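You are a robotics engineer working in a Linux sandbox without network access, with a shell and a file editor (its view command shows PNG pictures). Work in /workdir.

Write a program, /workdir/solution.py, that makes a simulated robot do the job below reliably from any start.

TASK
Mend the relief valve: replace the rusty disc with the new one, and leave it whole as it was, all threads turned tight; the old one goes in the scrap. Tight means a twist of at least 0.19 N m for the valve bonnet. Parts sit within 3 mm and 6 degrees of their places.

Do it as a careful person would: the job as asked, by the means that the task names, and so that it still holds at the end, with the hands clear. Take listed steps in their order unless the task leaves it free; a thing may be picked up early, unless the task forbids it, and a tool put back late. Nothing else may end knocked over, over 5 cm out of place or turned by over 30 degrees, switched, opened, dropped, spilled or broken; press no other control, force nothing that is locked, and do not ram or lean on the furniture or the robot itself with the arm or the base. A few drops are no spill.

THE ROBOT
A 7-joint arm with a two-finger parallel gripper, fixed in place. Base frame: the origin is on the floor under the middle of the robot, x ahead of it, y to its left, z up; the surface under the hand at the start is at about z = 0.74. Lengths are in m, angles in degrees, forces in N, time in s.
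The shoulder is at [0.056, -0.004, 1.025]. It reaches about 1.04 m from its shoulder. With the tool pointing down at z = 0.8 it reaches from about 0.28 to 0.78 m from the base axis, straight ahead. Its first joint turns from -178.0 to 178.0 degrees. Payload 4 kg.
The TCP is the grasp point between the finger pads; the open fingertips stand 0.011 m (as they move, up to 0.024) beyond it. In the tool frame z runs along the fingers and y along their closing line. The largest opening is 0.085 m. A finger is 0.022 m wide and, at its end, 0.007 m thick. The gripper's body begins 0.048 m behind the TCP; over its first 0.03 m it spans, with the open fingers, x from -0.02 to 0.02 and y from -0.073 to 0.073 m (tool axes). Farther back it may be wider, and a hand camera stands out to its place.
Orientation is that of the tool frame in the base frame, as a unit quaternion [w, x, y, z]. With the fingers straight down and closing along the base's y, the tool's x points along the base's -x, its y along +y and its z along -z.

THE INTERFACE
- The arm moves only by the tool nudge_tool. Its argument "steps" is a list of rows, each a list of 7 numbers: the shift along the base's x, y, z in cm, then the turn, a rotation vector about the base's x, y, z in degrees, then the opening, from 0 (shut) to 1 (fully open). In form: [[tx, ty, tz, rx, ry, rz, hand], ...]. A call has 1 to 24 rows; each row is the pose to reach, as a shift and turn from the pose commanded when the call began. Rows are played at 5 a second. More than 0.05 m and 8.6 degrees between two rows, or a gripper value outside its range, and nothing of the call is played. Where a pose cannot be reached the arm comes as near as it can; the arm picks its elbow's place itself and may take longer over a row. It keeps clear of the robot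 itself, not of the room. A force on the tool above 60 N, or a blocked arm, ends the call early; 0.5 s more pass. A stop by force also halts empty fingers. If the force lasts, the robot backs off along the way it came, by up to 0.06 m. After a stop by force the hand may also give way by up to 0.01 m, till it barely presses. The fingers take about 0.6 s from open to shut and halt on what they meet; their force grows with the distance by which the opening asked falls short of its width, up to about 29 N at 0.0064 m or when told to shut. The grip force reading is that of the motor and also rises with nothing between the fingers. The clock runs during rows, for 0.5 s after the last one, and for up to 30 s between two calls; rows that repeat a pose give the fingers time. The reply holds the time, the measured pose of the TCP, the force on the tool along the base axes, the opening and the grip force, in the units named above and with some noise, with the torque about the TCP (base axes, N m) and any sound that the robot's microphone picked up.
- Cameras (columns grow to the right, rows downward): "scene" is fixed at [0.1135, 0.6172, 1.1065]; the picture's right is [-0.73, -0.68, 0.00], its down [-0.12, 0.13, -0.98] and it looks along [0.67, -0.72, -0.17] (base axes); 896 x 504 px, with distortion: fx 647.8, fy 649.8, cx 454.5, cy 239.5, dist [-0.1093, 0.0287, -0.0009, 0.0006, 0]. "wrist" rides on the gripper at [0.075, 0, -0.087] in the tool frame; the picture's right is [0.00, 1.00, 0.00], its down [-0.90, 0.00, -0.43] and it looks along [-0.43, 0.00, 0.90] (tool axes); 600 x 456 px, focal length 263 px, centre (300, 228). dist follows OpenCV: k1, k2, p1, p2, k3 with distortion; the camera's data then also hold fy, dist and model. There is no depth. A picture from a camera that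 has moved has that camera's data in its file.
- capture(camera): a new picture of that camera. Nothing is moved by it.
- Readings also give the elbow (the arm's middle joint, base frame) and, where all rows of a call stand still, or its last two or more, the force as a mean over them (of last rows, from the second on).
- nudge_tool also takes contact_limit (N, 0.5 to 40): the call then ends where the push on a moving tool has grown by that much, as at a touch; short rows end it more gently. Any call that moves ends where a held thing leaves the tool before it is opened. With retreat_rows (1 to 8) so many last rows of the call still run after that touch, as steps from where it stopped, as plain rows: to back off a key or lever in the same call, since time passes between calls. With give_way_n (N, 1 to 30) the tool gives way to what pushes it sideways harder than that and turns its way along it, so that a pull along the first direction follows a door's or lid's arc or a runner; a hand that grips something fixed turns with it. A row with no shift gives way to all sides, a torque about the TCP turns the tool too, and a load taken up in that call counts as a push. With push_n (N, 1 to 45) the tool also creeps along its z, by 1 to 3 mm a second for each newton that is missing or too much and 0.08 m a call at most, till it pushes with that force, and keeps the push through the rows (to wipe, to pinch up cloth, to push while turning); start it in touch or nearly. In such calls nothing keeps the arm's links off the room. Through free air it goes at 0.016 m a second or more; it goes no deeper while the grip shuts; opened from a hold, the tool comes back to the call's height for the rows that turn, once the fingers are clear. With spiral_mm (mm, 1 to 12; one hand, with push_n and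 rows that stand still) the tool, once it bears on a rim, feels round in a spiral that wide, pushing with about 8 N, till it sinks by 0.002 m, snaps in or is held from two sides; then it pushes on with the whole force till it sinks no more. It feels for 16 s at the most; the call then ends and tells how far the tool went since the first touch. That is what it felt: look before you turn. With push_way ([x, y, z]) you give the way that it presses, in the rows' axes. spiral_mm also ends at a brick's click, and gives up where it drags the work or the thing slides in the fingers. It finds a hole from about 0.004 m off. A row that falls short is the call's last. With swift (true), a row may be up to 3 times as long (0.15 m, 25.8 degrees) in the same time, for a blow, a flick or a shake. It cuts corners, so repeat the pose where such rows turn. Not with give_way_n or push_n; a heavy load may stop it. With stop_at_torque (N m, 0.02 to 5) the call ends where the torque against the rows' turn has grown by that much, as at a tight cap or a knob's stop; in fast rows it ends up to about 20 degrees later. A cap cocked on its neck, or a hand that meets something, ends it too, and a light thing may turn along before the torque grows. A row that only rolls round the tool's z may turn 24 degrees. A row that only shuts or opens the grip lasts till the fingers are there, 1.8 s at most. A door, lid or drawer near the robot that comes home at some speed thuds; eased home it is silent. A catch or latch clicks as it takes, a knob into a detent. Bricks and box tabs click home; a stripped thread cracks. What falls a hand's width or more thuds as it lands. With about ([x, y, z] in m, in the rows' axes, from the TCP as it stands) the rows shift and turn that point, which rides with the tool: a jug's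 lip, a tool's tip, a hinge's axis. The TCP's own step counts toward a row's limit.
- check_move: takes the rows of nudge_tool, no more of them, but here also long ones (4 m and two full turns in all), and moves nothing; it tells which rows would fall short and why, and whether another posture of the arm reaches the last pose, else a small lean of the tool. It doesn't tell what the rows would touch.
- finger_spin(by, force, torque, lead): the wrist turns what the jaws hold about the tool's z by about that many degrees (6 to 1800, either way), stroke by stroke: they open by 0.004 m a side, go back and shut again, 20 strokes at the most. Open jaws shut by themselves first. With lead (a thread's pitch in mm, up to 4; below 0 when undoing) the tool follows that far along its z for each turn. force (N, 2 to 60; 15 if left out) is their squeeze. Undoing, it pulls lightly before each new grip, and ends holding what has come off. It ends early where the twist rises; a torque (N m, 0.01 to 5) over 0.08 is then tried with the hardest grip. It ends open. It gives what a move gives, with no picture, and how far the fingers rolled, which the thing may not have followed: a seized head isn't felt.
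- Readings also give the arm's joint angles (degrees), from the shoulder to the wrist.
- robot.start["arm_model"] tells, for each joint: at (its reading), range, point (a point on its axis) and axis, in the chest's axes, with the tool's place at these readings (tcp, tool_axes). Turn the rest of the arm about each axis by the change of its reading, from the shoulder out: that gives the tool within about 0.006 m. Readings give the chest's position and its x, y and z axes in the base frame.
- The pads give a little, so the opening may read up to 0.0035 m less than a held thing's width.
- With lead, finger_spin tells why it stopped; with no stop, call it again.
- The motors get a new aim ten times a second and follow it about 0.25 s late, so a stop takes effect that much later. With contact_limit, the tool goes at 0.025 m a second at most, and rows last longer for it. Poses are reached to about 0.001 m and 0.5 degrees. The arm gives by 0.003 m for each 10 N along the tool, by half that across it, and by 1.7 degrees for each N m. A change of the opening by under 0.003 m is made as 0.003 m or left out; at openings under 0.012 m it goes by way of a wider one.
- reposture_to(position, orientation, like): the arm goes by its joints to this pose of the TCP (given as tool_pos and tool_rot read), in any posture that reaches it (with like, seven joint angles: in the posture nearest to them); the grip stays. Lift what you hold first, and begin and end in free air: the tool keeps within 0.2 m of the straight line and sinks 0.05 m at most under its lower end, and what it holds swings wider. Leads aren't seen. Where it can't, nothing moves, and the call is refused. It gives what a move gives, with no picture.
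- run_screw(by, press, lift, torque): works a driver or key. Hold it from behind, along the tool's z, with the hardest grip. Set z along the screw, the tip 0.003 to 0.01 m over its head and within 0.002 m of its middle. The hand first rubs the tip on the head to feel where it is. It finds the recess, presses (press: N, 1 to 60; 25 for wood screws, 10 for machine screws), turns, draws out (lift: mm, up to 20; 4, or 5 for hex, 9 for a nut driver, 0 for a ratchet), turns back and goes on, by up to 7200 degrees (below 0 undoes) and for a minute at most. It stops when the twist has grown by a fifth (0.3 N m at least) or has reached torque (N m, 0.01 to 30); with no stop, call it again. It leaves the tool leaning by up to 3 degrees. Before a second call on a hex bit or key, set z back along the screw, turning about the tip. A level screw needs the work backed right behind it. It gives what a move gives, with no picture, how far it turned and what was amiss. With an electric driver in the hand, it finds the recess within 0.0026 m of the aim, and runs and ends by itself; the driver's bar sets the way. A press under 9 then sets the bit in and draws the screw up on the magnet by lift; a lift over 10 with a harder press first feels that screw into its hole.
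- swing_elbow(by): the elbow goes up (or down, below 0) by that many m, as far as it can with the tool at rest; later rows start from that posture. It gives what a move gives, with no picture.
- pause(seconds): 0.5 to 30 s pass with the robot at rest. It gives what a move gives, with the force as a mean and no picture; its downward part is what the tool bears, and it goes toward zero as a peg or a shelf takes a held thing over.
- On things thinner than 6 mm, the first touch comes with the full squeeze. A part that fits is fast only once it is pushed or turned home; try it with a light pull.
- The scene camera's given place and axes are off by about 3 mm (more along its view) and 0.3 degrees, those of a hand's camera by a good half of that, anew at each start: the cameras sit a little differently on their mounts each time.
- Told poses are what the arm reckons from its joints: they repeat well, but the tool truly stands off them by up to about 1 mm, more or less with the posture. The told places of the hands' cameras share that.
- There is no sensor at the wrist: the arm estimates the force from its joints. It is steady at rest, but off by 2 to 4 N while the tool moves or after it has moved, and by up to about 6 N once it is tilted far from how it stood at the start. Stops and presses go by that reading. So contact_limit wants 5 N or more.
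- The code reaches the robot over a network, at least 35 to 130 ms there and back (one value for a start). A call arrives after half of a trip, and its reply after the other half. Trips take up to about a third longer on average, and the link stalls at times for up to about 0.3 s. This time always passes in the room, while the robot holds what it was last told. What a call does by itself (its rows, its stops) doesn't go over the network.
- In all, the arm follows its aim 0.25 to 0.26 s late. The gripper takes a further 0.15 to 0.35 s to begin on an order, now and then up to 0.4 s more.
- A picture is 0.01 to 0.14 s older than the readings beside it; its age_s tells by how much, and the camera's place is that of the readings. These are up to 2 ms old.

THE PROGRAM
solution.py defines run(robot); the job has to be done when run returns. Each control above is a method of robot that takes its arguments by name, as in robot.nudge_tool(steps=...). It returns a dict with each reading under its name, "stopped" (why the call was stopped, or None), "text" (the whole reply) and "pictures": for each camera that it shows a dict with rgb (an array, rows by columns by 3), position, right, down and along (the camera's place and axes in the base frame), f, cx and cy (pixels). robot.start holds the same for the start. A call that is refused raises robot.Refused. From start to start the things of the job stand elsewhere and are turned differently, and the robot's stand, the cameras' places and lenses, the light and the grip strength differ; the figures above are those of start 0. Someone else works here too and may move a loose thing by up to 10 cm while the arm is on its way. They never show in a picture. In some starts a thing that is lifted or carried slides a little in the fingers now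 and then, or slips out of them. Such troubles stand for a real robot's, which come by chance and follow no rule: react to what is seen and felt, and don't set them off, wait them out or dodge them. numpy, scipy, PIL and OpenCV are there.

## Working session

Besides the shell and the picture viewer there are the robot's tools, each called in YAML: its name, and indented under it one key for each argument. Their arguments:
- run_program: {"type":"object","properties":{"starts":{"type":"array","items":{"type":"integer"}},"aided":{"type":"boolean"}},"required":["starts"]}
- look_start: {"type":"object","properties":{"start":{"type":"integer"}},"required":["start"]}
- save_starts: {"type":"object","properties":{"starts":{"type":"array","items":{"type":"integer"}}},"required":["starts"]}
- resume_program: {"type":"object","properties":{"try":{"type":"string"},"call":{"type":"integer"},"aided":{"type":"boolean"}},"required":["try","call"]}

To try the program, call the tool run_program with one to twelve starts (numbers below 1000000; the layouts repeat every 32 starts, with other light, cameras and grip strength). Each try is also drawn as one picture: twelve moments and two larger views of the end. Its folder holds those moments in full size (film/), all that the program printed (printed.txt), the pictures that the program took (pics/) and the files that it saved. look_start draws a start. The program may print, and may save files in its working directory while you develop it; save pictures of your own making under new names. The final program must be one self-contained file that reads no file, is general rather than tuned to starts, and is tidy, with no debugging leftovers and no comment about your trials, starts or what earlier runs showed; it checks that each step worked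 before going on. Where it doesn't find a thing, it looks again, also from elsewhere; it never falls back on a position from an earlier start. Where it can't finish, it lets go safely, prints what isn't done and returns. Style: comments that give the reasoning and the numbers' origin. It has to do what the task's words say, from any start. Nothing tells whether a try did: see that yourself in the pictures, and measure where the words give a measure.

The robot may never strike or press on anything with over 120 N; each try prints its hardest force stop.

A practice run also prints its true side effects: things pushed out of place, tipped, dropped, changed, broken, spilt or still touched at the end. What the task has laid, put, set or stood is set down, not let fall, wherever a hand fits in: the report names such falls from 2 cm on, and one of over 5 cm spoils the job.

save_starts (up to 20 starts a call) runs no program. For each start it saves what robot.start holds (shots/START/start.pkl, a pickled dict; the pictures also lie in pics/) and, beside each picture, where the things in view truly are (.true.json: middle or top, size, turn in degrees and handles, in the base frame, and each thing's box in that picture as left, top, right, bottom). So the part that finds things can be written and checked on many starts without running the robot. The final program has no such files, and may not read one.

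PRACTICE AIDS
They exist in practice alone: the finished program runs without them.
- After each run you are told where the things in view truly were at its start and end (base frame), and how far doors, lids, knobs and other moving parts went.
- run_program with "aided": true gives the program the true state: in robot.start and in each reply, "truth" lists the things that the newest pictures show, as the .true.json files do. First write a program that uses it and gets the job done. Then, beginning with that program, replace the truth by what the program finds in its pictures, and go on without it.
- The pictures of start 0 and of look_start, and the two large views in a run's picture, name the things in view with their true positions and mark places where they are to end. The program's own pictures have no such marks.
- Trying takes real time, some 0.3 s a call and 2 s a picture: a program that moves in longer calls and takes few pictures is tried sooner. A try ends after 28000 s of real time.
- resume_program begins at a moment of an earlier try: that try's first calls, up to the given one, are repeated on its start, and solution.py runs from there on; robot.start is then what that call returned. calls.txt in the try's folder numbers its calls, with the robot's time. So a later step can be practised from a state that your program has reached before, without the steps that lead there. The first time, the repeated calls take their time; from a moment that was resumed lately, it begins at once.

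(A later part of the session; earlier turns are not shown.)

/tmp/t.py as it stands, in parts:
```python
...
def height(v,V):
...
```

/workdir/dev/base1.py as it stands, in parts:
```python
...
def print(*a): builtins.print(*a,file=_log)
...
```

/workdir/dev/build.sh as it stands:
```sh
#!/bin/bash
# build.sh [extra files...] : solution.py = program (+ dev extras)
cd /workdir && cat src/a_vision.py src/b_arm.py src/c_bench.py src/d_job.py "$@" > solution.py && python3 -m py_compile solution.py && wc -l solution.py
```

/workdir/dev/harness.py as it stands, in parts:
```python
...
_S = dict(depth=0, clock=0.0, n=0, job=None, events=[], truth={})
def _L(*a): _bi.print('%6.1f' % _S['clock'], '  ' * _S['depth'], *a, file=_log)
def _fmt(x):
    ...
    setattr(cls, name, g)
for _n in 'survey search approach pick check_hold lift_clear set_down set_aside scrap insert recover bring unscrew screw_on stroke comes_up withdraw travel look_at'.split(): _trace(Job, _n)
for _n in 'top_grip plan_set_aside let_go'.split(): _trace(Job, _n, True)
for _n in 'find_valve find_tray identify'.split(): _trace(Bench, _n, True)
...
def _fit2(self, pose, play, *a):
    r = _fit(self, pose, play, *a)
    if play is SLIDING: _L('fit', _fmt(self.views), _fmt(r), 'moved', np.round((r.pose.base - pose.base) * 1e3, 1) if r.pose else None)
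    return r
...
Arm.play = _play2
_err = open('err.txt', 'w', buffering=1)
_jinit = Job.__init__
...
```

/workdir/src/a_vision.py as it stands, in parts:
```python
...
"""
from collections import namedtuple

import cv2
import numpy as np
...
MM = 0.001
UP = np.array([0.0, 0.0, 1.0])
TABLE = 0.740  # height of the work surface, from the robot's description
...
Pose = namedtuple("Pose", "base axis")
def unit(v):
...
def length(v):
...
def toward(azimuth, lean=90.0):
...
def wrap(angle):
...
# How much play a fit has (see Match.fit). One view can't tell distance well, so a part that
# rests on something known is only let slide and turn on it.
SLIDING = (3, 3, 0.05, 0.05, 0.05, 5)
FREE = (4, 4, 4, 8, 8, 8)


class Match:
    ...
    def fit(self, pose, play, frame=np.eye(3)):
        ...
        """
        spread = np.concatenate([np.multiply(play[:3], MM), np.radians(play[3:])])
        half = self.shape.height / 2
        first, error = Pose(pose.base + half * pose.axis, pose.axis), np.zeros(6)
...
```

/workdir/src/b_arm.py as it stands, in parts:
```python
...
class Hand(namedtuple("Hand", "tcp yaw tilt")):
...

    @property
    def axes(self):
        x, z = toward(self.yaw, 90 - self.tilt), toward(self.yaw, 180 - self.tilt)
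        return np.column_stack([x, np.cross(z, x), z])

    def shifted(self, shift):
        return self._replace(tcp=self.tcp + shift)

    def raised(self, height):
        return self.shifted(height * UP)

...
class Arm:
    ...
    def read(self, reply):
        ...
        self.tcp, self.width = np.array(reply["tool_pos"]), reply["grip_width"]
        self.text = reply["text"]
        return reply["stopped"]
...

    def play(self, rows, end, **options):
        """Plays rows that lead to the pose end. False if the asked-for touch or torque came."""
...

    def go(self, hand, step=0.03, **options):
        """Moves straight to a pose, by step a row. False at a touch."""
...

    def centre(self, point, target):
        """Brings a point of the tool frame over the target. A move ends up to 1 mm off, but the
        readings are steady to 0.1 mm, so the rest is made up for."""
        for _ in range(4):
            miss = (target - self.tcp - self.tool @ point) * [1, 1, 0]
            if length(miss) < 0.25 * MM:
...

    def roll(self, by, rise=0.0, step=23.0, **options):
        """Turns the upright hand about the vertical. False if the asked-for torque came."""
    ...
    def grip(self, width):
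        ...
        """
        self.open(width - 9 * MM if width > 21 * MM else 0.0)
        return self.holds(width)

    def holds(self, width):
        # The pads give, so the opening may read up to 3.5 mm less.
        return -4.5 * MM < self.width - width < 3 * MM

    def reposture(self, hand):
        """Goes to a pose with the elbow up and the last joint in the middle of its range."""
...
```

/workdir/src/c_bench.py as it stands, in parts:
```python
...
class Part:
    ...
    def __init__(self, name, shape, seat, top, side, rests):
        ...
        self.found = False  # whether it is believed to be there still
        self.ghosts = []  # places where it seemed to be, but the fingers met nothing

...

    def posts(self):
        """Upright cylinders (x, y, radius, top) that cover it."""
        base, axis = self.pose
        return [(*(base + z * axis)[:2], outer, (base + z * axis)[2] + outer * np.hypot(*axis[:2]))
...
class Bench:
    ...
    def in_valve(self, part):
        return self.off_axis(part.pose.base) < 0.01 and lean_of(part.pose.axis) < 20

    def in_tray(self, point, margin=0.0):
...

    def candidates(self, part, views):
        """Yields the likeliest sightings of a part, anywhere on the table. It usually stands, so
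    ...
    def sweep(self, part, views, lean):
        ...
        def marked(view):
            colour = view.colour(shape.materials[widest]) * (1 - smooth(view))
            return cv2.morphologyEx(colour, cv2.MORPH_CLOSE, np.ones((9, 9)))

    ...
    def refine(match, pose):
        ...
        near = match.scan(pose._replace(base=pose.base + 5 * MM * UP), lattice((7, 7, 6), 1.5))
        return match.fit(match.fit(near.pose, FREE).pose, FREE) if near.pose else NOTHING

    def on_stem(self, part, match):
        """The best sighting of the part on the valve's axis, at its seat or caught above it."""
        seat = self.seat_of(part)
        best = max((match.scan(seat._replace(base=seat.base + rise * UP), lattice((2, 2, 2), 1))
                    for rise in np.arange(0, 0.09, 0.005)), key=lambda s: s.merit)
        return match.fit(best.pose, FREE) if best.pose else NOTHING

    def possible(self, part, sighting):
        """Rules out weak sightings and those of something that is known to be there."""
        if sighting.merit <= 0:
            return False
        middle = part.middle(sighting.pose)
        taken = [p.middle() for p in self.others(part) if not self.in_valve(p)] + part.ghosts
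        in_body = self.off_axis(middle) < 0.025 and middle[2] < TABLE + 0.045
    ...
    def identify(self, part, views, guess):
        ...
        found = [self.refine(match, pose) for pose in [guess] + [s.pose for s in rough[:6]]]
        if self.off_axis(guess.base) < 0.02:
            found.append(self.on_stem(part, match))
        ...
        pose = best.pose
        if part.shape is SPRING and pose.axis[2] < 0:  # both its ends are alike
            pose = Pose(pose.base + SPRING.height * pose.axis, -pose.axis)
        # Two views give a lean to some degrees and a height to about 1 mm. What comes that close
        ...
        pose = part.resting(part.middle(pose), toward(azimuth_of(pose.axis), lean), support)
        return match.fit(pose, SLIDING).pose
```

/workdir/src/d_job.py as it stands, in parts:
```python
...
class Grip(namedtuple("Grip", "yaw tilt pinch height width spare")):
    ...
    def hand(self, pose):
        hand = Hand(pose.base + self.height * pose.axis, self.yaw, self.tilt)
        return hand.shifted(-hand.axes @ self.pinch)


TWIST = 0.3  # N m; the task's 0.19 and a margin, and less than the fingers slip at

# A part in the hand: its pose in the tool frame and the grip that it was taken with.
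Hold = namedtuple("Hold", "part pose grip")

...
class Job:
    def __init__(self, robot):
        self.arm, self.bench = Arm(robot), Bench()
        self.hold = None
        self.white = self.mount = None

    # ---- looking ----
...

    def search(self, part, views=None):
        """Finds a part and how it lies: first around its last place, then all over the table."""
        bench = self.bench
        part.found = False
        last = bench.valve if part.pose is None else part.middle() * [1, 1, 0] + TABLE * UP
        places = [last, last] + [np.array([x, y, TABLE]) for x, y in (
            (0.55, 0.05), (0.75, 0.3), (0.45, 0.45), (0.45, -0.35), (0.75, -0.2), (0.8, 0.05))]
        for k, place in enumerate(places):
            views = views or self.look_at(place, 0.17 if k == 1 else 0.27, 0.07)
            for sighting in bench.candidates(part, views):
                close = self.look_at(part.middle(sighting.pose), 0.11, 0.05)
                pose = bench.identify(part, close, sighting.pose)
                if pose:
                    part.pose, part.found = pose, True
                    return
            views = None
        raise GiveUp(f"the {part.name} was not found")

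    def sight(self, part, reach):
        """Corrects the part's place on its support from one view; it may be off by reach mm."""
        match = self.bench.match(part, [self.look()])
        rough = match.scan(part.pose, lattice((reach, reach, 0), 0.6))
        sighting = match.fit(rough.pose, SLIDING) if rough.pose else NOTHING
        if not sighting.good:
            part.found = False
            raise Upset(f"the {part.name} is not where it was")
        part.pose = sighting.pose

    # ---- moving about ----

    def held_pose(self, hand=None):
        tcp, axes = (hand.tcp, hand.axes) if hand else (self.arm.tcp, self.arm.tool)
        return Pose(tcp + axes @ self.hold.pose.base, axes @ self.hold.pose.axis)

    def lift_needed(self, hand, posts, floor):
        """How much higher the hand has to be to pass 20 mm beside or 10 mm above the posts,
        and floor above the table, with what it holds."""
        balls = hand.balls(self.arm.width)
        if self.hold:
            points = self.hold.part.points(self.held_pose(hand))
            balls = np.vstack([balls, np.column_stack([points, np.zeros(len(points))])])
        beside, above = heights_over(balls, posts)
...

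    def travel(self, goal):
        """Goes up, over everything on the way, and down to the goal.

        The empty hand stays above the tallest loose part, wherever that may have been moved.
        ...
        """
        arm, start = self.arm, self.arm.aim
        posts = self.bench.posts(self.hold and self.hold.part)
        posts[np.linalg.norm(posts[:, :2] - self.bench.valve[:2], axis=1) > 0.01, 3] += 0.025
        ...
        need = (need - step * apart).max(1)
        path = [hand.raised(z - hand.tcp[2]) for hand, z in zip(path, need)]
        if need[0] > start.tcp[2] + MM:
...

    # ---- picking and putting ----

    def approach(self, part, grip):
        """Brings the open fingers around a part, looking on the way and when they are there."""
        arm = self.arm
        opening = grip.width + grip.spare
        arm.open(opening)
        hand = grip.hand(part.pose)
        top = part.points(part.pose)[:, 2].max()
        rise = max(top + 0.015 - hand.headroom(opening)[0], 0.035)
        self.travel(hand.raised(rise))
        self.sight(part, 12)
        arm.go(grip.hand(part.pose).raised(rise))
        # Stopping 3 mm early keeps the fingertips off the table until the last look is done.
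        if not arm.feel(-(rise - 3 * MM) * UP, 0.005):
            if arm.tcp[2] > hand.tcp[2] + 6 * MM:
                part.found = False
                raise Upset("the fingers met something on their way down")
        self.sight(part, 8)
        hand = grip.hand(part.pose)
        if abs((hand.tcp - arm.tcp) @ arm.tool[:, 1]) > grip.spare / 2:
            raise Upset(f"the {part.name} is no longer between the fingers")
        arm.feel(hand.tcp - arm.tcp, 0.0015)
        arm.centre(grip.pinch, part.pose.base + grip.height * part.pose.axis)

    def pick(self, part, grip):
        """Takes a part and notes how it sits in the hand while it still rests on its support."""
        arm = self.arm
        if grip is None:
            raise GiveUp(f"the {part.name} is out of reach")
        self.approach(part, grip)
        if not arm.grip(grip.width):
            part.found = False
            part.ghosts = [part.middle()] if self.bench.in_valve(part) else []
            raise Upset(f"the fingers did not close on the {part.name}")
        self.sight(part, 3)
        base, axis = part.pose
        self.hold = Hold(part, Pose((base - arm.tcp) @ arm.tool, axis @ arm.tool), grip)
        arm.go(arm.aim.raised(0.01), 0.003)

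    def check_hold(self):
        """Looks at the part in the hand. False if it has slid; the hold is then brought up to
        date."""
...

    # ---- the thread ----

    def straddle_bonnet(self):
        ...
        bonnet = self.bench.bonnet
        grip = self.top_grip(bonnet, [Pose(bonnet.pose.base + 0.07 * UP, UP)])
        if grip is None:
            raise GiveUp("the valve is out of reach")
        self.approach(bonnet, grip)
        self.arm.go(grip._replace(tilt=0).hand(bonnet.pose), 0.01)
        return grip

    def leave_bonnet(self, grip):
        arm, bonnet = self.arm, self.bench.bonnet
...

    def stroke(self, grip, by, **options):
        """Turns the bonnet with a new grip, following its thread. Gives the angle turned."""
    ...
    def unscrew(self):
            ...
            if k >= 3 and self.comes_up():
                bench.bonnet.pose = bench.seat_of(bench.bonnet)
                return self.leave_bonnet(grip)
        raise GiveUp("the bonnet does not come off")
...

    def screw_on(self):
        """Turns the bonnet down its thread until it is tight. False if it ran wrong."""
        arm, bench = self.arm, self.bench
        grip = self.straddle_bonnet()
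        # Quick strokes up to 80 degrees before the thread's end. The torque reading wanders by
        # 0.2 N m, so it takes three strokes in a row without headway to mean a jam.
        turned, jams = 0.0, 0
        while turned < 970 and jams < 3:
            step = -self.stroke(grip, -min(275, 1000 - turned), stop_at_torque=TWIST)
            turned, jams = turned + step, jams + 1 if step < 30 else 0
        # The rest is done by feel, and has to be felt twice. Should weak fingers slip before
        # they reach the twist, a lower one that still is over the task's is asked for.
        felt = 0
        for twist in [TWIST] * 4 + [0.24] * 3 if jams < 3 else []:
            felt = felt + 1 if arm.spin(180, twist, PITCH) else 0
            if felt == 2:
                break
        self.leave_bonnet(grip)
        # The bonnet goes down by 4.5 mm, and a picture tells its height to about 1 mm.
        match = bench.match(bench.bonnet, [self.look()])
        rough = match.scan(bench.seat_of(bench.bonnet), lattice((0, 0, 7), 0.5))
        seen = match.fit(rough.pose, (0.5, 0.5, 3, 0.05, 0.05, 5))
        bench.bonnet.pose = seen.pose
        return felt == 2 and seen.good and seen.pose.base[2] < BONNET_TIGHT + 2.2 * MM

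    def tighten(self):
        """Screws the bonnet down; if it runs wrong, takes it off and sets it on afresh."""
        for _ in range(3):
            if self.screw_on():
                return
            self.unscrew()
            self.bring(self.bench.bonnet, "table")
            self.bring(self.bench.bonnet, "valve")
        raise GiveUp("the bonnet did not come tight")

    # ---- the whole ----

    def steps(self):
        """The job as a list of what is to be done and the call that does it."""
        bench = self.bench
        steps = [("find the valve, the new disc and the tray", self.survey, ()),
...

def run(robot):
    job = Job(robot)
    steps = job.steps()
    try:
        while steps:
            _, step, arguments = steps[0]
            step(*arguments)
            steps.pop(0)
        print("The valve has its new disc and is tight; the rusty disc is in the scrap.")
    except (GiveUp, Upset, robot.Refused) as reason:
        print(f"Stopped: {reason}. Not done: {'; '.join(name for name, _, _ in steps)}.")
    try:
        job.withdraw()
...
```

View /tmp/a.png

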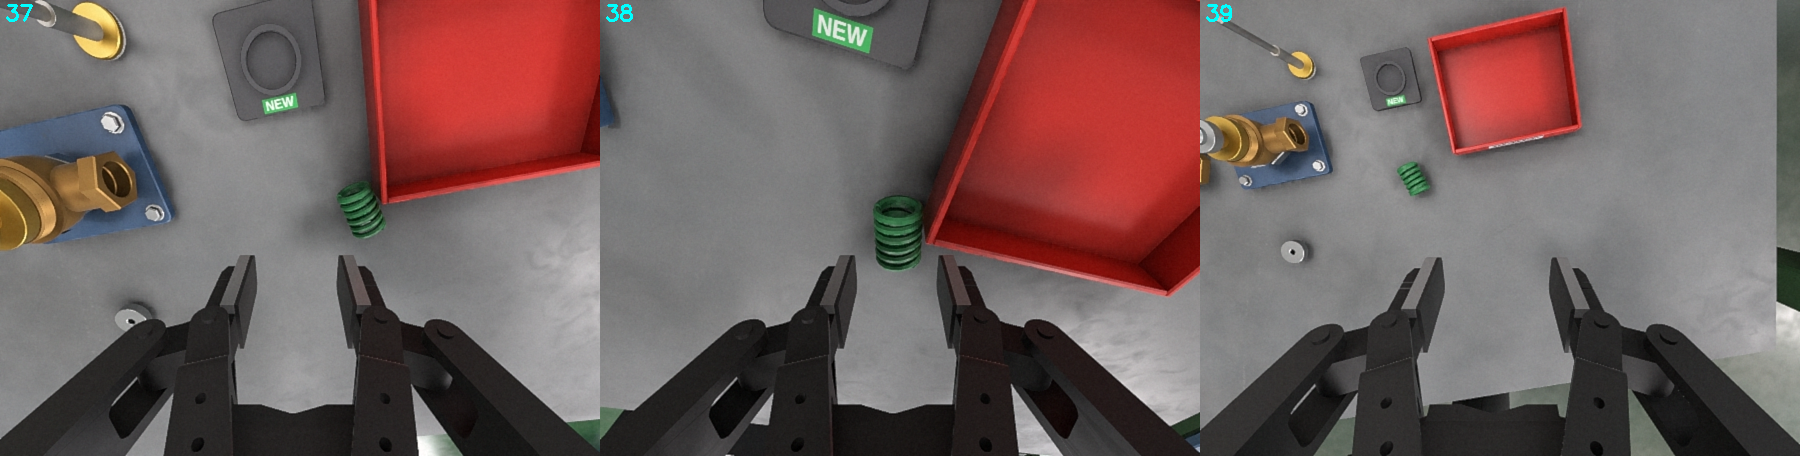

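```bash
cd /workdir; cp -r src /tmp/src_v1; python3 - <<'E'
import re
def sub(s,a,b):
    assert s.count(a)==1,(s.count(a),a); return s.replace(a,b)
def between(s,a,b,new):
    i=s.index(a); j=s.index(b,i); return s[:i]+new+s[j:]
s=open('src/a_vision.py').read()
s=sub(s,"from collections import namedtuple\n","from collections import namedtuple\nfrom itertools import product\n")
s=sub(s,"""        spread = np.concatenate([np.multiply(play[:3], MM), np.radians(play[3:])])
""","""        if pose is None:
            return NOTHING
        spread = np.concatenate([np.multiply(play[:3], MM), np.radians(play[3:])])
""")
s=sub(s,"FREE = (4, 4, 4, 8, 8, 8)\n","RISING = (0.5, 0.5, 3, 0.05, 0.05, 5)\nFREE = (4, 4, 4, 8, 8, 8)\n")
s=sub(s,"# rests on something known is only let slide and turn on it.","# rests on something known is only let slide on it, and one on the valve's axis only rise.")
open('src/a_vision.py','w').write(s)

s=open('src/b_arm.py').read()
s=between(s,"    def play(self, rows, end","    def go(self, hand",'''    def rows(self, path):
        """The shift and turn from the commanded pose to each pose of a path."""
        rows, last = [], np.zeros(3)
        for hand in path:
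            turn = Rotation.from_matrix(hand.axes @ self.aim_axes.T).as_rotvec(degrees=True)
            long_way = turn * (1 - 360 / max(length(turn), 1e-6))
            last = turn if length(turn - last) <= length(long_way - last) else long_way
            rows.append((hand.tcp - self.aim.tcp, last))
        return rows

    def steps(self, rows):
        return [[float(x) for x in (*100 * shift, *turn, self.opening / FULL_OPENING)]
                for shift, turn in rows]

    def can(self, path):
        """Asks the robot whether the arm, as it stands, would get through these poses."""
        return "fall short" not in self.robot.check_move(steps=self.steps(self.rows(path)))["text"]

    def play(self, rows, end, **options):
        """Plays rows that lead to the pose end. False if the asked-for touch or torque came."""
        stopped = self.read(self.robot.nudge_tool(steps=self.steps(rows), **options))
        way = rows[-1][0]
        if "out of reach" in self.text:
            self.resync()
            raise Upset("a pose is out of reach")
        if not stopped:
            # A move ends some 0.4 mm off by chance, and aim drifts from what the robot was told
            # by up to 1 mm. Taking over a quarter of each long move's miss removes the drift.
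            drift = 0.25 * (self.tcp - end.tcp) * [1, 1, 0] * (length(way) > 0.01)
            self.aim, self.aim_axes = end.shifted(drift), end.axes
        elif "row's line" in stopped:
            self.aim = self.aim.shifted(way * ((self.tcp - self.aim.tcp) @ way) / (way @ way))
        else:
            self.resync()
        if stopped and "asked" not in stopped:
            raise Upset(stopped)
        return not stopped

    def follow(self, path, **options):
        """Moves through the poses, five a second. False at a touch."""
        for first in range(0, len(path), 22):  # at 8 degrees a row, less than half a turn
            piece = path[first:first + 22]
            if not self.play(self.rows(piece), piece[-1], **options):
                return False
        return True

''')
s=between(s,"    def centre(self","    def roll(",'''    def centre(self, point, target):
        """Brings a point of the tool frame over the target."""
        self.go(self.aim.shifted((target - self.aim.tcp - self.tool @ point) * [1, 1, 0]))

''')
s=sub(s,"self.open(width - 9 * MM if width > 21 * MM else 0.0)\n        return self.holds(width)\n\n    def holds(self, width):\n","self.open(width - 9 * MM)\n")
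s=sub(s,"    def reposture(self, hand):",'''    @property
    def gripping(self):
        return self.width > self.opening + 2 * MM

    def raise_elbow(self):
        """Rolling the hand far swings the elbow aside, which costs reach. This undoes it."""
        if abs(self.joints[2]) > 30:
            self.read(self.robot.swing_elbow(by=0.3))

    def reposture(self, hand):''')
s=sub(s,'''        self.text = reply["text"]''','''        self.joints, self.text = reply["joint angles"], reply["text"]''')
open('src/b_arm.py','w').write(s)

s=open('src/c_bench.py').read()
s=sub(s,"        self.ghosts = []","        self.placed = False  # whether it has been set down where it is to end\n        self.ghosts = []")
s=sub(s,"return self.off_axis(part.pose.base) < 0.01 and lean_of(part.pose.axis) < 20\n",'''return self.off_axis(part.pose.base) < 0.012 and lean_of(part.pose.axis) < 45

    def parked(self, part):
        """Whether it stands on the table, far enough from the valve not to hinder the hand."""
        return (lean_of(part.pose.axis) < 3 and abs(part.support() - TABLE) < 1.5 * MM
                and self.off_axis(part.pose.base) > 0.09)
''')
s=sub(s,"    def candidates(self",'''    def avoid(self, point):
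        """Notes that something unknown lies at a place."""
        self.room = np.minimum(self.room, np.linalg.norm((GROUND - point)[..., :2], axis=2) - 0.03)

    def review(self, views):
        """What falls may knock other parts over, so those that aren't seen any more are lost."""
        on_valve = [part for part in self.parts if part.found and self.in_valve(part)]
        for part in [p for p in self.parts if p.found and self.parked(p)] + on_valve[-1:]:
            seen = self.match(part, views).scan(part.pose, lattice((3, 3, 0), 1))
            part.found = seen.good or seen.count < 60

    def candidates(self''')
s=sub(s,'''            return cv2.morphologyEx(colour, cv2.MORPH_CLOSE, np.ones((9, 9)))''','''            size = int(view.focal * 0.014 / (view.eye[2] - TABLE)) | 1  # fills holes and faces
            return cv2.morphologyEx(colour, cv2.MORPH_CLOSE, np.ones((size, size)))''')
s=sub(s,'''        return match.fit(match.fit(near.pose, FREE).pose, FREE) if near.pose else NOTHING''','''        return match.fit(match.fit(near.pose, FREE).pose, FREE)''')
s=between(s,"    def on_stem(self","    def possible(",'''    def on_stem(self, part, match):
        """The best sighting of the part on the valve: seated, caught higher up, or askew."""
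        seat = self.seat_of(part).base
        rough = [match.scan(Pose(seat + rise * UP, UP), lattice((2, 2, 2), 1))
                 for rise in np.arange(0, 0.09, 0.005)]
        rough += [match.scan(Pose(seat + 4 * MM * UP, toward(azimuth, lean)),
                             lattice((6, 6, 4), 2), 1.2)
                  for lean in (8, 16, 24, 32) for azimuth in range(0, 360, 480 // lean)]
        rough = sorted(rough, key=lambda s: -s.merit)[:3]
        return max((match.fit(match.fit(s.pose, FREE).pose, FREE) for s in rough),
                   key=lambda s: s.merit)

''')
s=sub(s,'''        if part.shape is SPRING and pose.axis[2] < 0:  # both its ends are alike
''','''        # The spring's ends are alike, and it is easier to stand up with its top towards the robot.
        if part.shape is SPRING and pose.axis @ toward(heading_of(pose.base) + 180, 10) < 0:
''')
s=sub(s,"        return match.fit(pose, SLIDING).pose","        return match.fit(pose, SLIDING).pose or pose")
s=sub(s,"        if self.off_axis(guess.base) < 0.02:","        if self.off_axis(guess.base) < 0.03:")
open('src/c_bench.py','w').write(s)

s=open('src/d_job.py').read()
s=sub(s,'''        self.hold = None
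        self.white = self.mount = None
''','''        self.white = self.mount = None  # the table's colour and the camera's seat
        self.hold = None
        self.doubt = 0.0  # how much lower than believed the held part may hang
        self.misses = []  # place and yaw of the grips in which the fingers met something else
        self.tight = False
''')
s=sub(s,'''TWIST = 0.3''','''SPARES = (0.022, 0.012)  # the wider opening forgives more, the narrower one needs less room
TWIST = 0.3''')
s=between(s,"    def search(self","    # ---- moving about",'''    def search(self, part, views=None):
        """Finds a part and how it lies: first around its last place, then all over the table."""
        bench = self.bench
        part.placed = False
        last = bench.valve if part.pose is None else part.middle() * [1, 1, 0] + TABLE * UP
        places = [(last, 0.27), (last, 0.17)] + [(np.array([x, y, TABLE]), 0.27) for x, y in (
            (0.55, 0.05), (0.75, 0.3), (0.45, 0.45), (0.45, -0.35), (0.75, -0.2), (0.8, 0.05))]
        # Twice round, since it may still have been rolling.
        for k, (place, distance) in enumerate(2 * places):
            views = views or self.look_at(place, distance, 0.07)
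            if k == 0:
                bench.review(views)
            for sighting in bench.candidates(part, views):
                close = self.look_at(part.middle(sighting.pose), 0.11, 0.05)
                pose = bench.identify(part, close, sighting.pose)
                if pose:
                    part.pose, part.found = pose, True
                    return
            views = None
        raise GiveUp(f"the {part.name} was not found")

    def sight(self, part, reach):
        """Corrects the part's place on its support from one view; it may be off by reach mm."""
        match = self.bench.match(part, [self.look()])
        sighting = match.fit(match.scan(part.pose, lattice((reach, reach, 0), 0.6)).pose, SLIDING)
        if not sighting.good:
            part.found = False
            raise Upset(f"the {part.name} is not where it was")
        part.pose = sighting.pose

    def sits_at(self, part, height):
        """Whether a picture shows the part on the valve's axis, at most 2.4 mm above a height.
        A picture is good to about 1 mm for this, and what has caught sits 4.5 mm high or more."""
        bench = self.bench
        match = bench.match(part, [self.look()])
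        rough = match.scan(Pose(bench.valve + (height - TABLE) * UP, UP), lattice((0, 0, 7), 0.5))
        seen = match.fit(rough.pose, RISING)
        return (seen.good and seen.pose.base[2] < height + 2.4 * MM
                and bench.off_axis(seen.pose.base) < 2 * MM)

''')
s=sub(s,"points = self.hold.part.points(self.held_pose(hand))\n","points = self.hold.part.points(self.held_pose(hand)) - self.doubt * UP\n")
s=sub(s,'''    def travel(self, goal):
        """Goes up, over everything on the way, and down to the goal.
''','''    def route(self, goal):
        """The poses in which the hand passes over everything on its way to above the goal.
''')
s=sub(s,"        arm, start = self.arm, self.arm.aim\n        posts = self.bench.posts(self.hold and","        start = self.arm.aim\n        posts = self.bench.posts(self.hold and")
s=between(s,"        path = [hand.raised(z - hand.tcp[2])","    # ---- picking and putting",'''        return [hand.raised(z - hand.tcp[2]) for hand, z in zip(path, need)]

    def travel(self, goal):
        """Goes up, along the route and down, with a halt at each corner so that none is cut."""
        arm, path, step = self.arm, self.route(goal), 0.015 if self.hold else 0.03
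        if path[0].tcp[2] > arm.aim.tcp[2] + MM:
            arm.go(path[0], step)
        arm.follow(path[1:])
        if path[-1].tcp[2] > goal.tcp[2] + MM:
            arm.go(goal, step)

    def can_visit(self, hand):
        """Whether the arm can get to a pose and from there up to the height it travels at."""
        path = self.route(hand.raised(0.04))
        return self.arm.can(path[::len(path) // 20 + 1]
                            + [path[-1], hand, hand.raised(max(0.92 - hand.tcp[2], 0.04))])

    def unwind(self):
        """Gets the arm out of an awkward posture, well above everything."""
        tcp = np.array([*self.arm.tcp[:2], max(self.arm.tcp[2], 1.0)])
        hands = [Hand(tcp, heading_of(tcp), tilt) for tilt in range(15, 76, 10)]
        self.arm.reposture(next((hand for hand in hands if hand.reachable()), hands[-1]))

    # ---- choosing grips ----
    # Grips are offered with a bonus. It is counted in m, like the room around the hand.

    def top_grips(self, part, ends):
        """Grips from above, for a part that stands or is in the valve. The less tilt the better,
        as long as the arm also reaches the poses in ends with it."""
        (height, floor, width), (base, axis) = part.top, part.pose
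        yaws = heading_of(base) + np.arange(-120, 121, 15)
        if lean_of(axis) > 3:
            yaws = [near_heading(azimuth_of(axis) + turn, base) for turn in (0, 180)]
        elif self.bench.in_valve(part):
            yaws = [heading_of(base)]
        for tilt in range(0, 45, 5):
            pinch = pinch_point(width, [(tilt, height - floor)])
            for yaw, spare in product(yaws if pinch else [], SPARES):
                grip = Grip(yaw, tilt, pinch[0], height, width, spare)
                yield 0.008 * grip.reaches(ends) - tilt * 0.1 * MM, grip

    @staticmethod
    def side_grips(part, pose, lean):
        """Grips with which a fallen part can be turned to a lean.

        The fingers close across the part's axis, so tilting the hand turns it. The hand can't
        lie flat on the table, so a quarter turn is shared between picking and putting.
        """
        (height, width), now = part.side, lean_of(pose.axis)
        after = part.resting(pose.base, toward(0, lean))
        rooms = [part.middle(p)[2] - part.support(p) - 1.2 * MM for p in (pose, after)]
        ways = [(azimuth_of(pose.axis), 1), (azimuth_of(pose.axis) + 180, -1)]
        if now > 177:
            ways = product(range(0, 360, 30), (1, -1))
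        own = np.array(part.posts(pose))
        for (yaw, sign), tilt in product(ways, range(-60, 61, 3)):
            end = tilt + sign * (now - lean)
            pinch = abs(end) < 65 and pinch_point(width, zip((tilt, end), rooms))
            for spare in SPARES if pinch else []:
                grip = Grip(near_heading(yaw, pose.base), tilt, pinch[0], height, width, spare)
                put = grip._replace(tilt=end).hand(after)
                if (put.headroom(width + spare)[1] > TABLE + 3 * MM
                        and clearance(grip.hand(pose).balls(width)[12:], own) > 0):
                    yield 0.5 * min(pinch[1], 0.006) - abs(tilt + end) * 0.02 * MM, grip

    @staticmethod
    def end_grips(part):
        """A short part that has rolled up against something can still be taken by its ends."""
        (base, axis), width = part.pose, part.shape.height
        if width < 0.05 and abs(lean_of(axis) - 90) < 5:
            room = base[2] - part.support() - 1.2 * MM
            for turn, tilt in product((90, -90), range(-30, 31, 15)):
                pinch = pinch_point(width, [(tilt, room), (0, room)])
                yaw = near_heading(azimuth_of(axis) + turn, base)
                yield -abs(tilt) * 0.04 * MM, Grip(yaw, tilt, pinch[0], width / 2, width, 0.016)

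    @staticmethod
    def better_leans(part, pose):
        """The leans worth turning a part to, best first: upright, then on its side."""
        return [lean for lean in part.rests[:2] if lean == 0 or lean < lean_of(pose.axis) - 20]

    def turning_grips(self, part, pose):
        """Grips that bring a fallen part nearer to upright."""
        for lean in self.better_leans(part, pose):
            for bonus, grip in self.side_grips(part, pose, lean):
                yield bonus + (0.010 if lean == 0 else 0.007), grip

    def ranked(self, part, pose, offers):
        """(score, gap around the hand, grip) for the offered grips within reach, best first."""
        posts, ranked = self.bench.posts(part), []
        missed = [yaw for place, yaw in self.misses if length(place - part.middle(pose)) < 0.01]
        for bonus, grip in offers:
            hand, opening = grip.hand(pose), grip.width + grip.spare
            if not (hand.reachable() and hand.raised(max(0.91 - hand.tcp[2], 0.02)).reachable()):
                continue
            gap = 0.025 if self.bench.in_valve(part) else min(
                clearance(hand.balls(opening), posts),
                hand.headroom(opening)[1] - part.support(pose))
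            # The first 8 mm of room count most, and a bonus is of no use without any.
            score = (min(gap, 0.008) + 0.2 * min(gap, 0.025) + 0.2 * grip.spare
                     + (bonus if gap > 3 * MM else min(bonus, 0))
                     - abs(grip.yaw - heading_of(hand.tcp)) * 0.02 * MM
                     - 0.012 * sum(abs(wrap(2 * (grip.yaw - yaw))) < 70 for yaw in missed))
            ranked.append((score, gap, grip))
        return sorted(ranked, key=lambda entry: -entry[0])

    def choose(self, part, offers):
        """The best of the offered grips that the arm can carry out from where it is."""
        self.arm.raise_elbow()
        refused = []
        for _, _, grip in self.ranked(part, part.pose, offers):
            if all(abs(grip.yaw - g.yaw) > 20 or abs(grip.tilt - g.tilt) > 4 for g in refused):
                if self.can_visit(grip.hand(part.pose)):
                    return grip
                refused.append(grip)
        part.found = False
        raise Upset(f"the {part.name} is out of reach")

''')
s=sub(s,'''        return hand.shifted(-hand.axes @ self.pinch)
''','''        return hand.shifted(-hand.axes @ self.pinch)

    def reaches(self, points):
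        """Whether the arm can hold the part upright at each of the points with this grip."""
        return all(self._replace(yaw=heading_of(point)).hand(Pose(point, UP)).reachable()
                   for point in points)
''')
s=between(s,"    def approach(self","    # ---- the thread",'''    def approach(self, part, grip):
        """Brings the open fingers around a part, looking on the way and when they are there."""
        arm = self.arm
        opening = grip.width + grip.spare
        arm.open(opening)
        hand = grip.hand(part.pose)
        top = part.points(part.pose)[:, 2].max()
        rise = max(top + 0.015 - hand.headroom(opening)[0], 0.035)
        self.travel(hand.raised(rise))
        self.sight(part, 12)
        arm.go(grip.hand(part.pose).raised(rise))
        # Stopping 3 mm early keeps the fingertips off the table until the last look is done.
        # If they land on something low, like the base plate, a shallower grip may still do.
        landed = not arm.feel(-(rise - 3 * MM) * UP, 0.005)
        if landed:
            arm.go(arm.aim.raised(MM))
            pinched = part.pose.base + grip.height * part.pose.axis
            if (pinched - arm.tcp) @ arm.tool[:, 2] > fingertip(grip.width) - 2 * MM:
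                self.misses.append((part.middle(), grip.yaw))
                part.found = False
                raise Upset("the fingers met something on their way down")
        self.sight(part, 8)
        shift = grip.hand(part.pose).tcp - arm.aim.tcp
        if abs(shift @ arm.tool[:, 1]) > grip.spare / 2:
            raise Upset(f"the {part.name} is no longer between the fingers")
        arm.feel(shift * [1, 1, not landed], 0.0015)

    def pick(self, part, grip):
        """Takes a part and notes how it sits in the hand while it still rests on its support."""
        arm = self.arm
        self.approach(part, grip)
        part.placed = False
        if not arm.grip(grip.width):
            part.found = False
            part.ghosts = [part.middle()] if arm.width < grip.width - 5 * MM else []
            self.misses.append((part.middle(), grip.yaw))
            raise Upset(f"the fingers did not close on the {part.name}")
        # The pads centre the part and square it up.
        (base, axis), across = part.pose, arm.tool[:, 1]
        pinched = base + grip.height * axis
        pinched = pinched - ((pinched - arm.tcp) @ across) * across
        if abs(axis @ across) < 0.7:
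            axis = unit(axis - (axis @ across) * across)
        part.pose = Pose(pinched - grip.height * axis, axis)
        self.sight(part, 3)
        base, axis = part.pose
        self.hold = Hold(part, Pose((base - arm.tcp) @ arm.tool, axis @ arm.tool), grip)
        self.doubt, part.ghosts = 0.0, []
        arm.go(arm.aim.raised(0.01), 0.003)

    def check_hold(self):
        """Looks at the part in the hand. False if it has slid; the hold is then brought up to
        date."""
        arm, (part, _, grip) = self.arm, self.hold
        view = self.look()
        if not arm.gripping:
            raise Upset(f"the {part.name} has left the hand")
        match, expected = self.bench.match(part, [view]), self.held_pose()
        same = match.fit(expected, SLIDING)
        if same.good and length(same.pose.base - expected.base) < 1.2 * MM:
            self.doubt = 0.0
            return True
        # The pads leave it free to slide between them and to swing about the closing line.
        pinch, rough = arm.tcp + arm.tool @ grip.pinch, []
        shifts = lattice((8, 0, 6), 1) @ arm.tool.T
        for swing, slide in product(range(-60, 61, 3), np.arange(0, 0.06, 0.012)):
            turn = Rotation.from_rotvec(swing * arm.tool[:, 1], degrees=True)
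            base = pinch + turn.apply(expected.base - pinch - slide * UP)
            rough.append(match.scan(Pose(base, turn.apply(expected.axis)), shifts, 1.2))
        best = max((match.fit(s.pose, (3, 0.3, 3, 0.1, 4, 0.1), arm.tool)
                    for s in sorted(rough, key=lambda s: -s.merit)[:5]), key=lambda s: s.merit)
        if best.good:
            pose = Pose((best.pose.base - arm.tcp) @ arm.tool, best.pose.axis @ arm.tool)
            self.hold = self.hold._replace(pose=pose)
        # What can't be made out may have slid to its very end.
        self.doubt = 0.0 if best.good else part.shape.height / 2
        return False

    def hand_for(self, point, lean=0.0, turn=0.0, support=TABLE):
        """The pose of the hand that rests the held part at a lean, with its middle over point.
        turn is the hand's yaw from pointing away from the robot."""
        part, (base, axis), _ = self.hold
        # The tilt that stands it up; no tilt does that to a part that is held by its ends.
        upright = np.degrees(np.arctan2(axis[0], -axis[2])) if abs(axis[1]) < 0.7 else 90.0
        tilt = min((wrap(upright - lean), wrap(upright + lean)), key=abs)
        hand = Hand(np.zeros(3), heading_of(point) + turn, tilt)
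        rest = part.resting(point, hand.axes @ axis, support)
        return hand.shifted(rest.base - hand.axes @ base)

    def lift_clear(self):
        """Draws the held part straight up until it is clear of all that is below it."""
        arm, posts = self.arm, self.bench.posts(self.hold.part)
        for _ in range(3):
            arm.go(arm.aim.raised(max(self.lift_needed(arm.aim, posts, 0.03), 0)), 0.012)
            if self.check_hold():
                return

    def let_go(self):
        part, _, grip = self.hold
        part.pose, self.hold = self.held_pose(), None
        self.arm.open(grip.width + grip.spare)
        return part

    def set_down(self, hand, support):
        """Lowers the held part from above the pose hand until it bears, lets go, and looks
        whether it stays as it was put."""
        arm = self.arm
        early = not arm.feel((hand.tcp[2] + 5 * MM - arm.tcp[2]) * UP, 0.005)
        if early and arm.tcp[2] > hand.tcp[2] + 8 * MM and self.check_hold():
            self.bench.avoid(self.hold.part.middle(self.held_pose()))
            raise Upset("something is in the way")
        if not early and arm.feel(-0.03 * UP, 0.0015):
            raise Upset("the part met nothing where it should bear")
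        part = self.let_go()
        part.pose = part.resting(part.middle(), part.pose.axis, support)
        if lean_of(part.pose.axis) < 10:
            part.pose = part.resting(part.middle(), UP, support)
            self.sight(part, 6)
        else:
            part.found = False  # it may roll or tip, so it gets a proper look
        return part

    def plan_set_aside(self):
        """Where and how to put the held part down: upright if the grip allows, else so that
        the next grip can turn it further."""
        part, _, grip = self.hold
        now = self.held_pose()
        as_it_is = min(part.rests, key=lambda rest: abs(rest - lean_of(now.axis)))
        posts, spots = self.bench.posts(part), self.bench.spots(part)
        opening = grip.width + grip.spare

        def suits(hand, lean):
            if not (hand.reachable() and hand.raised(max(0.92 - hand.tcp[2], 0.05)).reachable()
                    and clearance(hand.balls(opening), posts) > 0.015):
                return False
            pose = self.held_pose(hand)
            onward = self.ranked(part, pose, self.turning_grips(part, pose) if lean else [])
            return (not lean or any(gap > 0.006 and abs(g.yaw - heading_of(pose.base)) < 100
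                                    for _, gap, g in onward)) and self.can_visit(hand)

        for lean in self.better_leans(part, now) + [as_it_is]:
            corner, rest = self.hand_for(now.base, lean).headroom(grip.width)
            if lean == as_it_is or (corner > TABLE - MM and rest > TABLE + MM):
                for spot, turn in product(spots[::7 if lean else 1], (0, 45, -45, 90, -90, 135, -135)):
                    if suits(self.hand_for(spot, lean, turn), lean):
                        return self.hand_for(spot, lean, turn)
        raise GiveUp(f"there is no place to put the {part.name} down")

    def set_aside(self):
        """Puts the held part on a free spot of the table."""
        for _ in range(3):
            self.lift_clear()
            hand = self.plan_set_aside()
            self.travel(hand.raised(0.04 + self.doubt))
            if self.check_hold() or self.doubt:
                break
        self.set_down(hand, TABLE)

    def scrap(self):
        """Stands the held part in the middle of the tray, which may have been moved."""
        bench = self.bench
        self.lift_clear()
        # The first look is from high enough to pass over the rim, wherever that is now.
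        for rise in (0.07, 0.04):
            for _ in range(4):
                hand = self.hand_for(bench.tray[0], support=TRAY_FLOOR)
                if not hand.raised(rise + self.doubt).reachable():
                    raise Upset("the tray can't be reached with this grip")
                self.travel(hand.raised(rise + self.doubt))
                aimed_at, bench.tray = bench.tray[0], self.refind_tray()
                if bench.in_tray(aimed_at, 0.045):
                    break
        if not self.check_hold():
            raise Upset("the rusty disc has slid in the fingers")
        part = self.set_down(hand, TRAY_FLOOR)
        part.placed = bool(bench.in_tray(part.middle(), 0.02))

    def refind_tray(self):
        bench = self.bench
        tray = (bench.find_tray([self.look()])
                or bench.find_tray(self.look_at(bench.tray[0], 0.27, 0.07)))
        if not tray:
            raise GiveUp("the scrap tray is gone")
        return tray

    def insert(self):
        """Lowers the held part onto its seat in the valve."""
        arm, bench, part = self.arm, self.bench, self.hold.part
        seat = bench.seat_of(part).base

        def still_in_place():
            if not self.check_hold():
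                raise Upset(f"the {part.name} has slid in the fingers")

        if not bench.in_valve(part):
            seated = self.hand_for(seat, support=part.seat)
            above = seated.raised(self.lift_needed(seated, bench.posts(part), 0))
            # A part that hangs lower than it did would strike the valve, so there is a look
            # just beside it, and the last stretch is felt along.
            side = (part.shape.radius + 0.04) * unit((arm.tcp - above.tcp) * [1, 1, 0])
            self.travel(above.shifted(side))
            still_in_place()
            if not arm.feel(-side, 0.005):
                arm.go(above.shifted(side), 0.01)
                raise Upset(f"the {part.name} touched the valve from the side")
        still_in_place()
        # Where it catches on an edge, try around: first by a little more than a plate's play.
        for offset in [np.zeros(3), *ring(0.7 * MM, 0, 4), *ring(1.5 * MM, 0, 8)]:
            arm.centre(self.hold.pose.base, seat + offset)
            arm.feel((seat[2] - 3 * MM - self.held_pose().base[2]) * UP, 0.0015)
            if self.held_pose().base[2] < seat[2] + 2.4 * MM:
                break
            if not offset.any():
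                still_in_place()
            arm.go(arm.aim.raised(3 * MM))
        else:
            # The part below may have been knocked askew, so that one is looked at again.
            for below in [p for p in bench.others(part) if bench.in_valve(p)][-1:]:
                below.found = False
            raise Upset(f"the {part.name} does not go in")
        self.let_go()
        part.pose = bench.seat_of(part)
        part.found = part.placed = self.sits_at(part, part.seat)

    def transfer(self, part, goal):
        """Takes a part one step towards the "table", the "tray" or the "valve"."""
        bench = self.bench
        upright = lean_of(part.pose.axis) < 3
        if not (upright or bench.in_valve(part)):
            offers = [*self.turning_grips(part, part.pose), *self.end_grips(part),
                      *self.side_grips(part, part.pose, lean_of(part.pose.axis))]
            self.pick(part, self.choose(part, offers))
            return self.set_aside()
        # A disc has to be held above the valve's neck, and the others above the disc's stem.
        ends = [bench.valve + (0.11 if part in (bench.rusty, bench.new) else 0.17) * UP]
        ends += [bench.tray[0] + 0.07 * UP] if goal == "tray" else []
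        grip = self.choose(part, self.top_grips(part, ends))
        self.pick(part, grip)
        if goal == "table" or not (upright and grip.reaches(ends)):
            self.set_aside()
        elif goal == "tray":
            self.scrap()
        else:
            self.insert()

    def next_transfer(self):
        """The part to move next and where to, going by how things are now. None at the end."""
        bench = self.bench
        order = [bench.new, *bench.stack, bench.bonnet]
        on_valve = [part for part in bench.parts if bench.in_valve(part)]
        for part in bench.parts:
            if not (part.placed or part in on_valve or bench.parked(part)):
                return part, "table"
        if on_valve != order[:len(on_valve)] or not all(p.placed for p in on_valve[:-1]):
            return on_valve[-1], "tray" if on_valve[-1] is bench.rusty else "table"
        if not bench.rusty.placed:
            return bench.rusty, "tray"
        return next(((part, "valve") for part in order if not part.placed), None)

    def swap_discs(self):
        """Takes the valve apart and builds it up again, which is twelve transfers at best."""
        for _ in range(60):
            self.catch_up()
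            transfer = self.next_transfer()
            if transfer is None:
                return
            self.transfer(*transfer)
        raise GiveUp("the parts don't stay where they are put")

''')
s=sub(s,'''        grip = self.top_grip(bonnet, [Pose(bonnet.pose.base + 0.07 * UP, UP)])
        if grip is None:
            raise GiveUp("the valve is out of reach")
''','''        grip = self.choose(bonnet, self.top_grips(bonnet, [bonnet.pose.base + 0.07 * UP]))
''')
s=sub(s,'''        self.arm.go(grip._replace(tilt=0).hand(bonnet.pose), 0.01)
''','''        self.arm.go(grip._replace(tilt=0).hand(bonnet.pose), 0.01)
''')
s=between(s,"    def leave_bonnet(self","    def stroke(",'''    def release_bonnet(self, grip):
        self.arm.open(grip.width + grip.spare)
        self.arm.roll(grip.yaw - self.arm.aim.yaw)
        self.arm.raise_elbow()

''')
s=sub(s,'''                bench.bonnet.pose = bench.seat_of(bench.bonnet)
                return self.leave_bonnet(grip)''','''                bench.bonnet.pose, bench.bonnet.placed = bench.seat_of(bench.bonnet), False
                return self.release_bonnet(grip)''')
s=between(s,"    def screw_on(self","zzzz" if 0 else "def run(robot)",'''    def screw_on(self):
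        """Turns the bonnet down its thread, and notes whether it came tight."""
        arm, bench = self.arm, self.bench
        grip = self.straddle_bonnet()
        # Quick strokes up to 80 degrees before the thread's end. The torque reading wanders by
        # 0.2 N m, so it takes three strokes in a row without headway to mean anything.
        turned, stalls = 0.0, 0
        while turned < 970 and stalls < 3:
            step = -self.stroke(grip, -min(275, 1000 - turned), stop_at_torque=TWIST)
            turned, stalls = turned + step, stalls + 1 if step < 30 else 0
        # The rest is done by feel, and has to be felt twice. Should weak fingers slip before
        # they reach the twist, a lower one that still is over the task's is asked for.
        felt = 0
        for twist in [TWIST] * 5 + [0.24] * 3:
            felt = felt + 1 if arm.spin(180, twist, PITCH) else 0
            if felt == 2:
                break
        self.release_bonnet(grip)
        # A crossed thread is hard to turn too, but leaves the bonnet high.
        self.tight = felt == 2 and self.sits_at(bench.bonnet, BONNET_TIGHT)

    # ---- the whole ----

    def catch_up(self):
        """Empties the hand and finds all the parts that are lost."""
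        if self.hold:
            self.set_aside()
        while lost := [part for part in self.bench.parts if not part.found]:
            self.search(lost[0])

    def recover(self):
        """After an upset: keeps what is still held, else frees the hand and lets things settle."""
        arm, stuck = self.arm, "out of reach" in self.arm.text
        if self.hold and not arm.gripping:
            self.hold.part.pose, self.hold.part.found, self.hold = self.held_pose(), False, None
        if not self.hold:
            arm.open(arm.width + 0.012)
            arm.wait(2.0)
        if stuck:
            self.unwind()

    def persist(self, step, tries):
        """Does a step, and after an upset goes on with it from how things are then."""
        for _ in range(tries):
            try:
                if self.bench.valve is not None and self.bench.bonnet.pose:
                    self.catch_up()
                return step()
            except Upset as upset:
                reason = upset
                self.recover()
        raise GiveUp(reason)

    def mend(self):
        self.persist(self.survey, 3)
        # If the bonnet runs wrong, it is undone and set on afresh.
        for _ in range(3):
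            self.persist(self.unscrew, 3)
            self.persist(self.swap_discs, 40)
            self.persist(self.screw_on, 3)
            if self.tight:
                return
        raise GiveUp("the bonnet did not come tight")

    def undone(self):
        bench = self.bench
        todo = [f"fit the {part.name}" for part in bench.parts[1:] if not part.placed]
        return (["scrap the rusty disc"] * (not bench.rusty.placed) + todo
                + ["tighten the bonnet"] * (not self.tight))

    def withdraw(self):
        """Sets down whatever is held and takes the hand up, clear of everything."""
        arm = self.arm
        try:
            if self.hold and arm.gripping:
                self.set_aside()
        except (Upset, GiveUp):
            if self.hold and arm.gripping:
                arm.feel(-0.25 * UP, 0.003)
        if arm.gripping:
            arm.open(arm.width + 0.016)
        above = arm.aim.raised(max(0.97 - arm.tcp[2], 0))
        path = [arm.aim.between(above._replace(tilt=tilt), 1) for tilt in (above.tilt, 10, 25, 40)]
        arm.go(next((hand for hand in path if arm.can([hand])), above), 0.02)


''')
i=s.index("def run(robot)")
s=s[:i]+'''def run(robot):
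    job = Job(robot)
    try:
        job.mend()
        print("The valve has its new disc and is tight; the rusty disc is in the scrap.")
    except (GiveUp, Upset, robot.Refused) as reason:
        print(f"Stopped: {reason}. Not done: {'; '.join(job.undone())}.")
    try:
        job.withdraw()
    except (Upset, robot.Refused) as reason:
        print(f"The hand could not be taken clear: {reason}.")
'''
s=sub(s,"path = [arm.aim.between(above._replace(tilt=tilt), 1) for tilt in (above.tilt, 10, 25, 40)]\n        arm.go(next((hand for hand in path if","hands = [above._replace(tilt=tilt) for tilt in (above.tilt, 10, 25, 40)]\n        arm.go(next((hand for hand in hands if")
open('src/d_job.py','w').write(s)
s=open('src/c_bench.py').read()
s=sub(s,'''    def posts(self):
        """Upright cylinders (x, y, radius, top) that cover it."""
        base, axis = self.pose''','''    def posts(self, pose=None):
        """Upright cylinders (x, y, radius, top) that cover it."""
        base, axis = pose or self.pose''')
open('src/c_bench.py','w').write(s)

s=open('dev/harness.py').read()
s=sub(s,"'survey search approach pick check_hold lift_clear set_down set_aside scrap insert recover bring unscrew screw_on stroke comes_up withdraw travel look_at'","'survey search approach pick check_hold lift_clear set_down set_aside scrap insert recover transfer unscrew screw_on stroke comes_up withdraw travel look_at unwind sits_at'")
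s=sub(s,"'top_grip plan_set_aside let_go'","'can_visit plan_set_aside let_go'")
s=sub(s,"if play is SLIDING:","if play is SLIDING or play is RISING:")
s=sub(s,"_err = open(","""_cands = Bench.candidates
def _cands2(self, part, views):
    t0 = _time.process_time()
    for s in _cands(self, part, views): _L('candidate', _fmt(s), 'cpu %.1f' % (_time.process_time() - t0)); yield s; t0 = _time.process_time()
    _L('no more candidates cpu %.1f' % (_time.process_time() - t0))
Bench.candidates = _cands2
_err = open(""")
open('dev/harness.py','w').write(s)
open('dev/drops.py','w').write('''

# ===================== DEV ONLY: the fingers open at random while carrying, to exercise the recovery =====================
_play3 = Arm.play
def _play4(self, rows, end, **o):
    job = _S['job']
    if 'rng' not in _S: _S['rng'] = np.random.default_rng(int(abs(self.tcp).sum() * 1e5) + SEED); _S['drops'] = 0
    rng = _S['rng']; way = length(rows[-1][0])
    if job.hold and self.gripping and len(rows) >= 3 and way > 0.02 and _S['drops'] < MAXDROPS and rng.random() < (0.3 if o else 1) * RATE.get(job.hold.part.name, RATE['']):
        _S['drops'] += 1; k = int(rng.integers(0, len(rows))); steps = self.steps(rows[:k + 3])
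        for r in steps[k:]: r[6] = (self.width + 0.007) / FULL_OPENING
        steps += [steps[-1]] * max(0, k + 3 - len(steps))
        self.read(self.robot.nudge_tool(steps=steps[:24])); self.resync(); self.wait(0.6)
        _L('DROP', job.hold.part.name, self.tcp); self.opening = self.width
        raise Upset('DROP ' + job.hold.part.name)
    return _play3(self, rows, end, **o)
Arm.play = _play4
''')
open('/tmp/cfg.py','w').write("SEED, MAXDROPS, RATE = 1, 3, {'': 0.09}\n")
E
dev/build.sh dev/harness.py dev/drops.py /tmp/cfg.py; python3 -m pyflakes solution.py 2>/dev/null | head; awk 'length>100{print FILENAME": "FNR}' src/*.py; grep -c "out of reach" runs/012_*/log.txt
```

```text
1865 solution.py
src/d_job.py: 443
runs/012_start1/log.txt:0
runs/012_start12/log.txt:0
runs/012_start19/log.txt:0
runs/012_start3/log.txt:0
runs/012_start5/log.txt:3
runs/012_start7/log.txt:0
runs/012_start8/log.txt:0
runs/012_start9/log.txt:0
```

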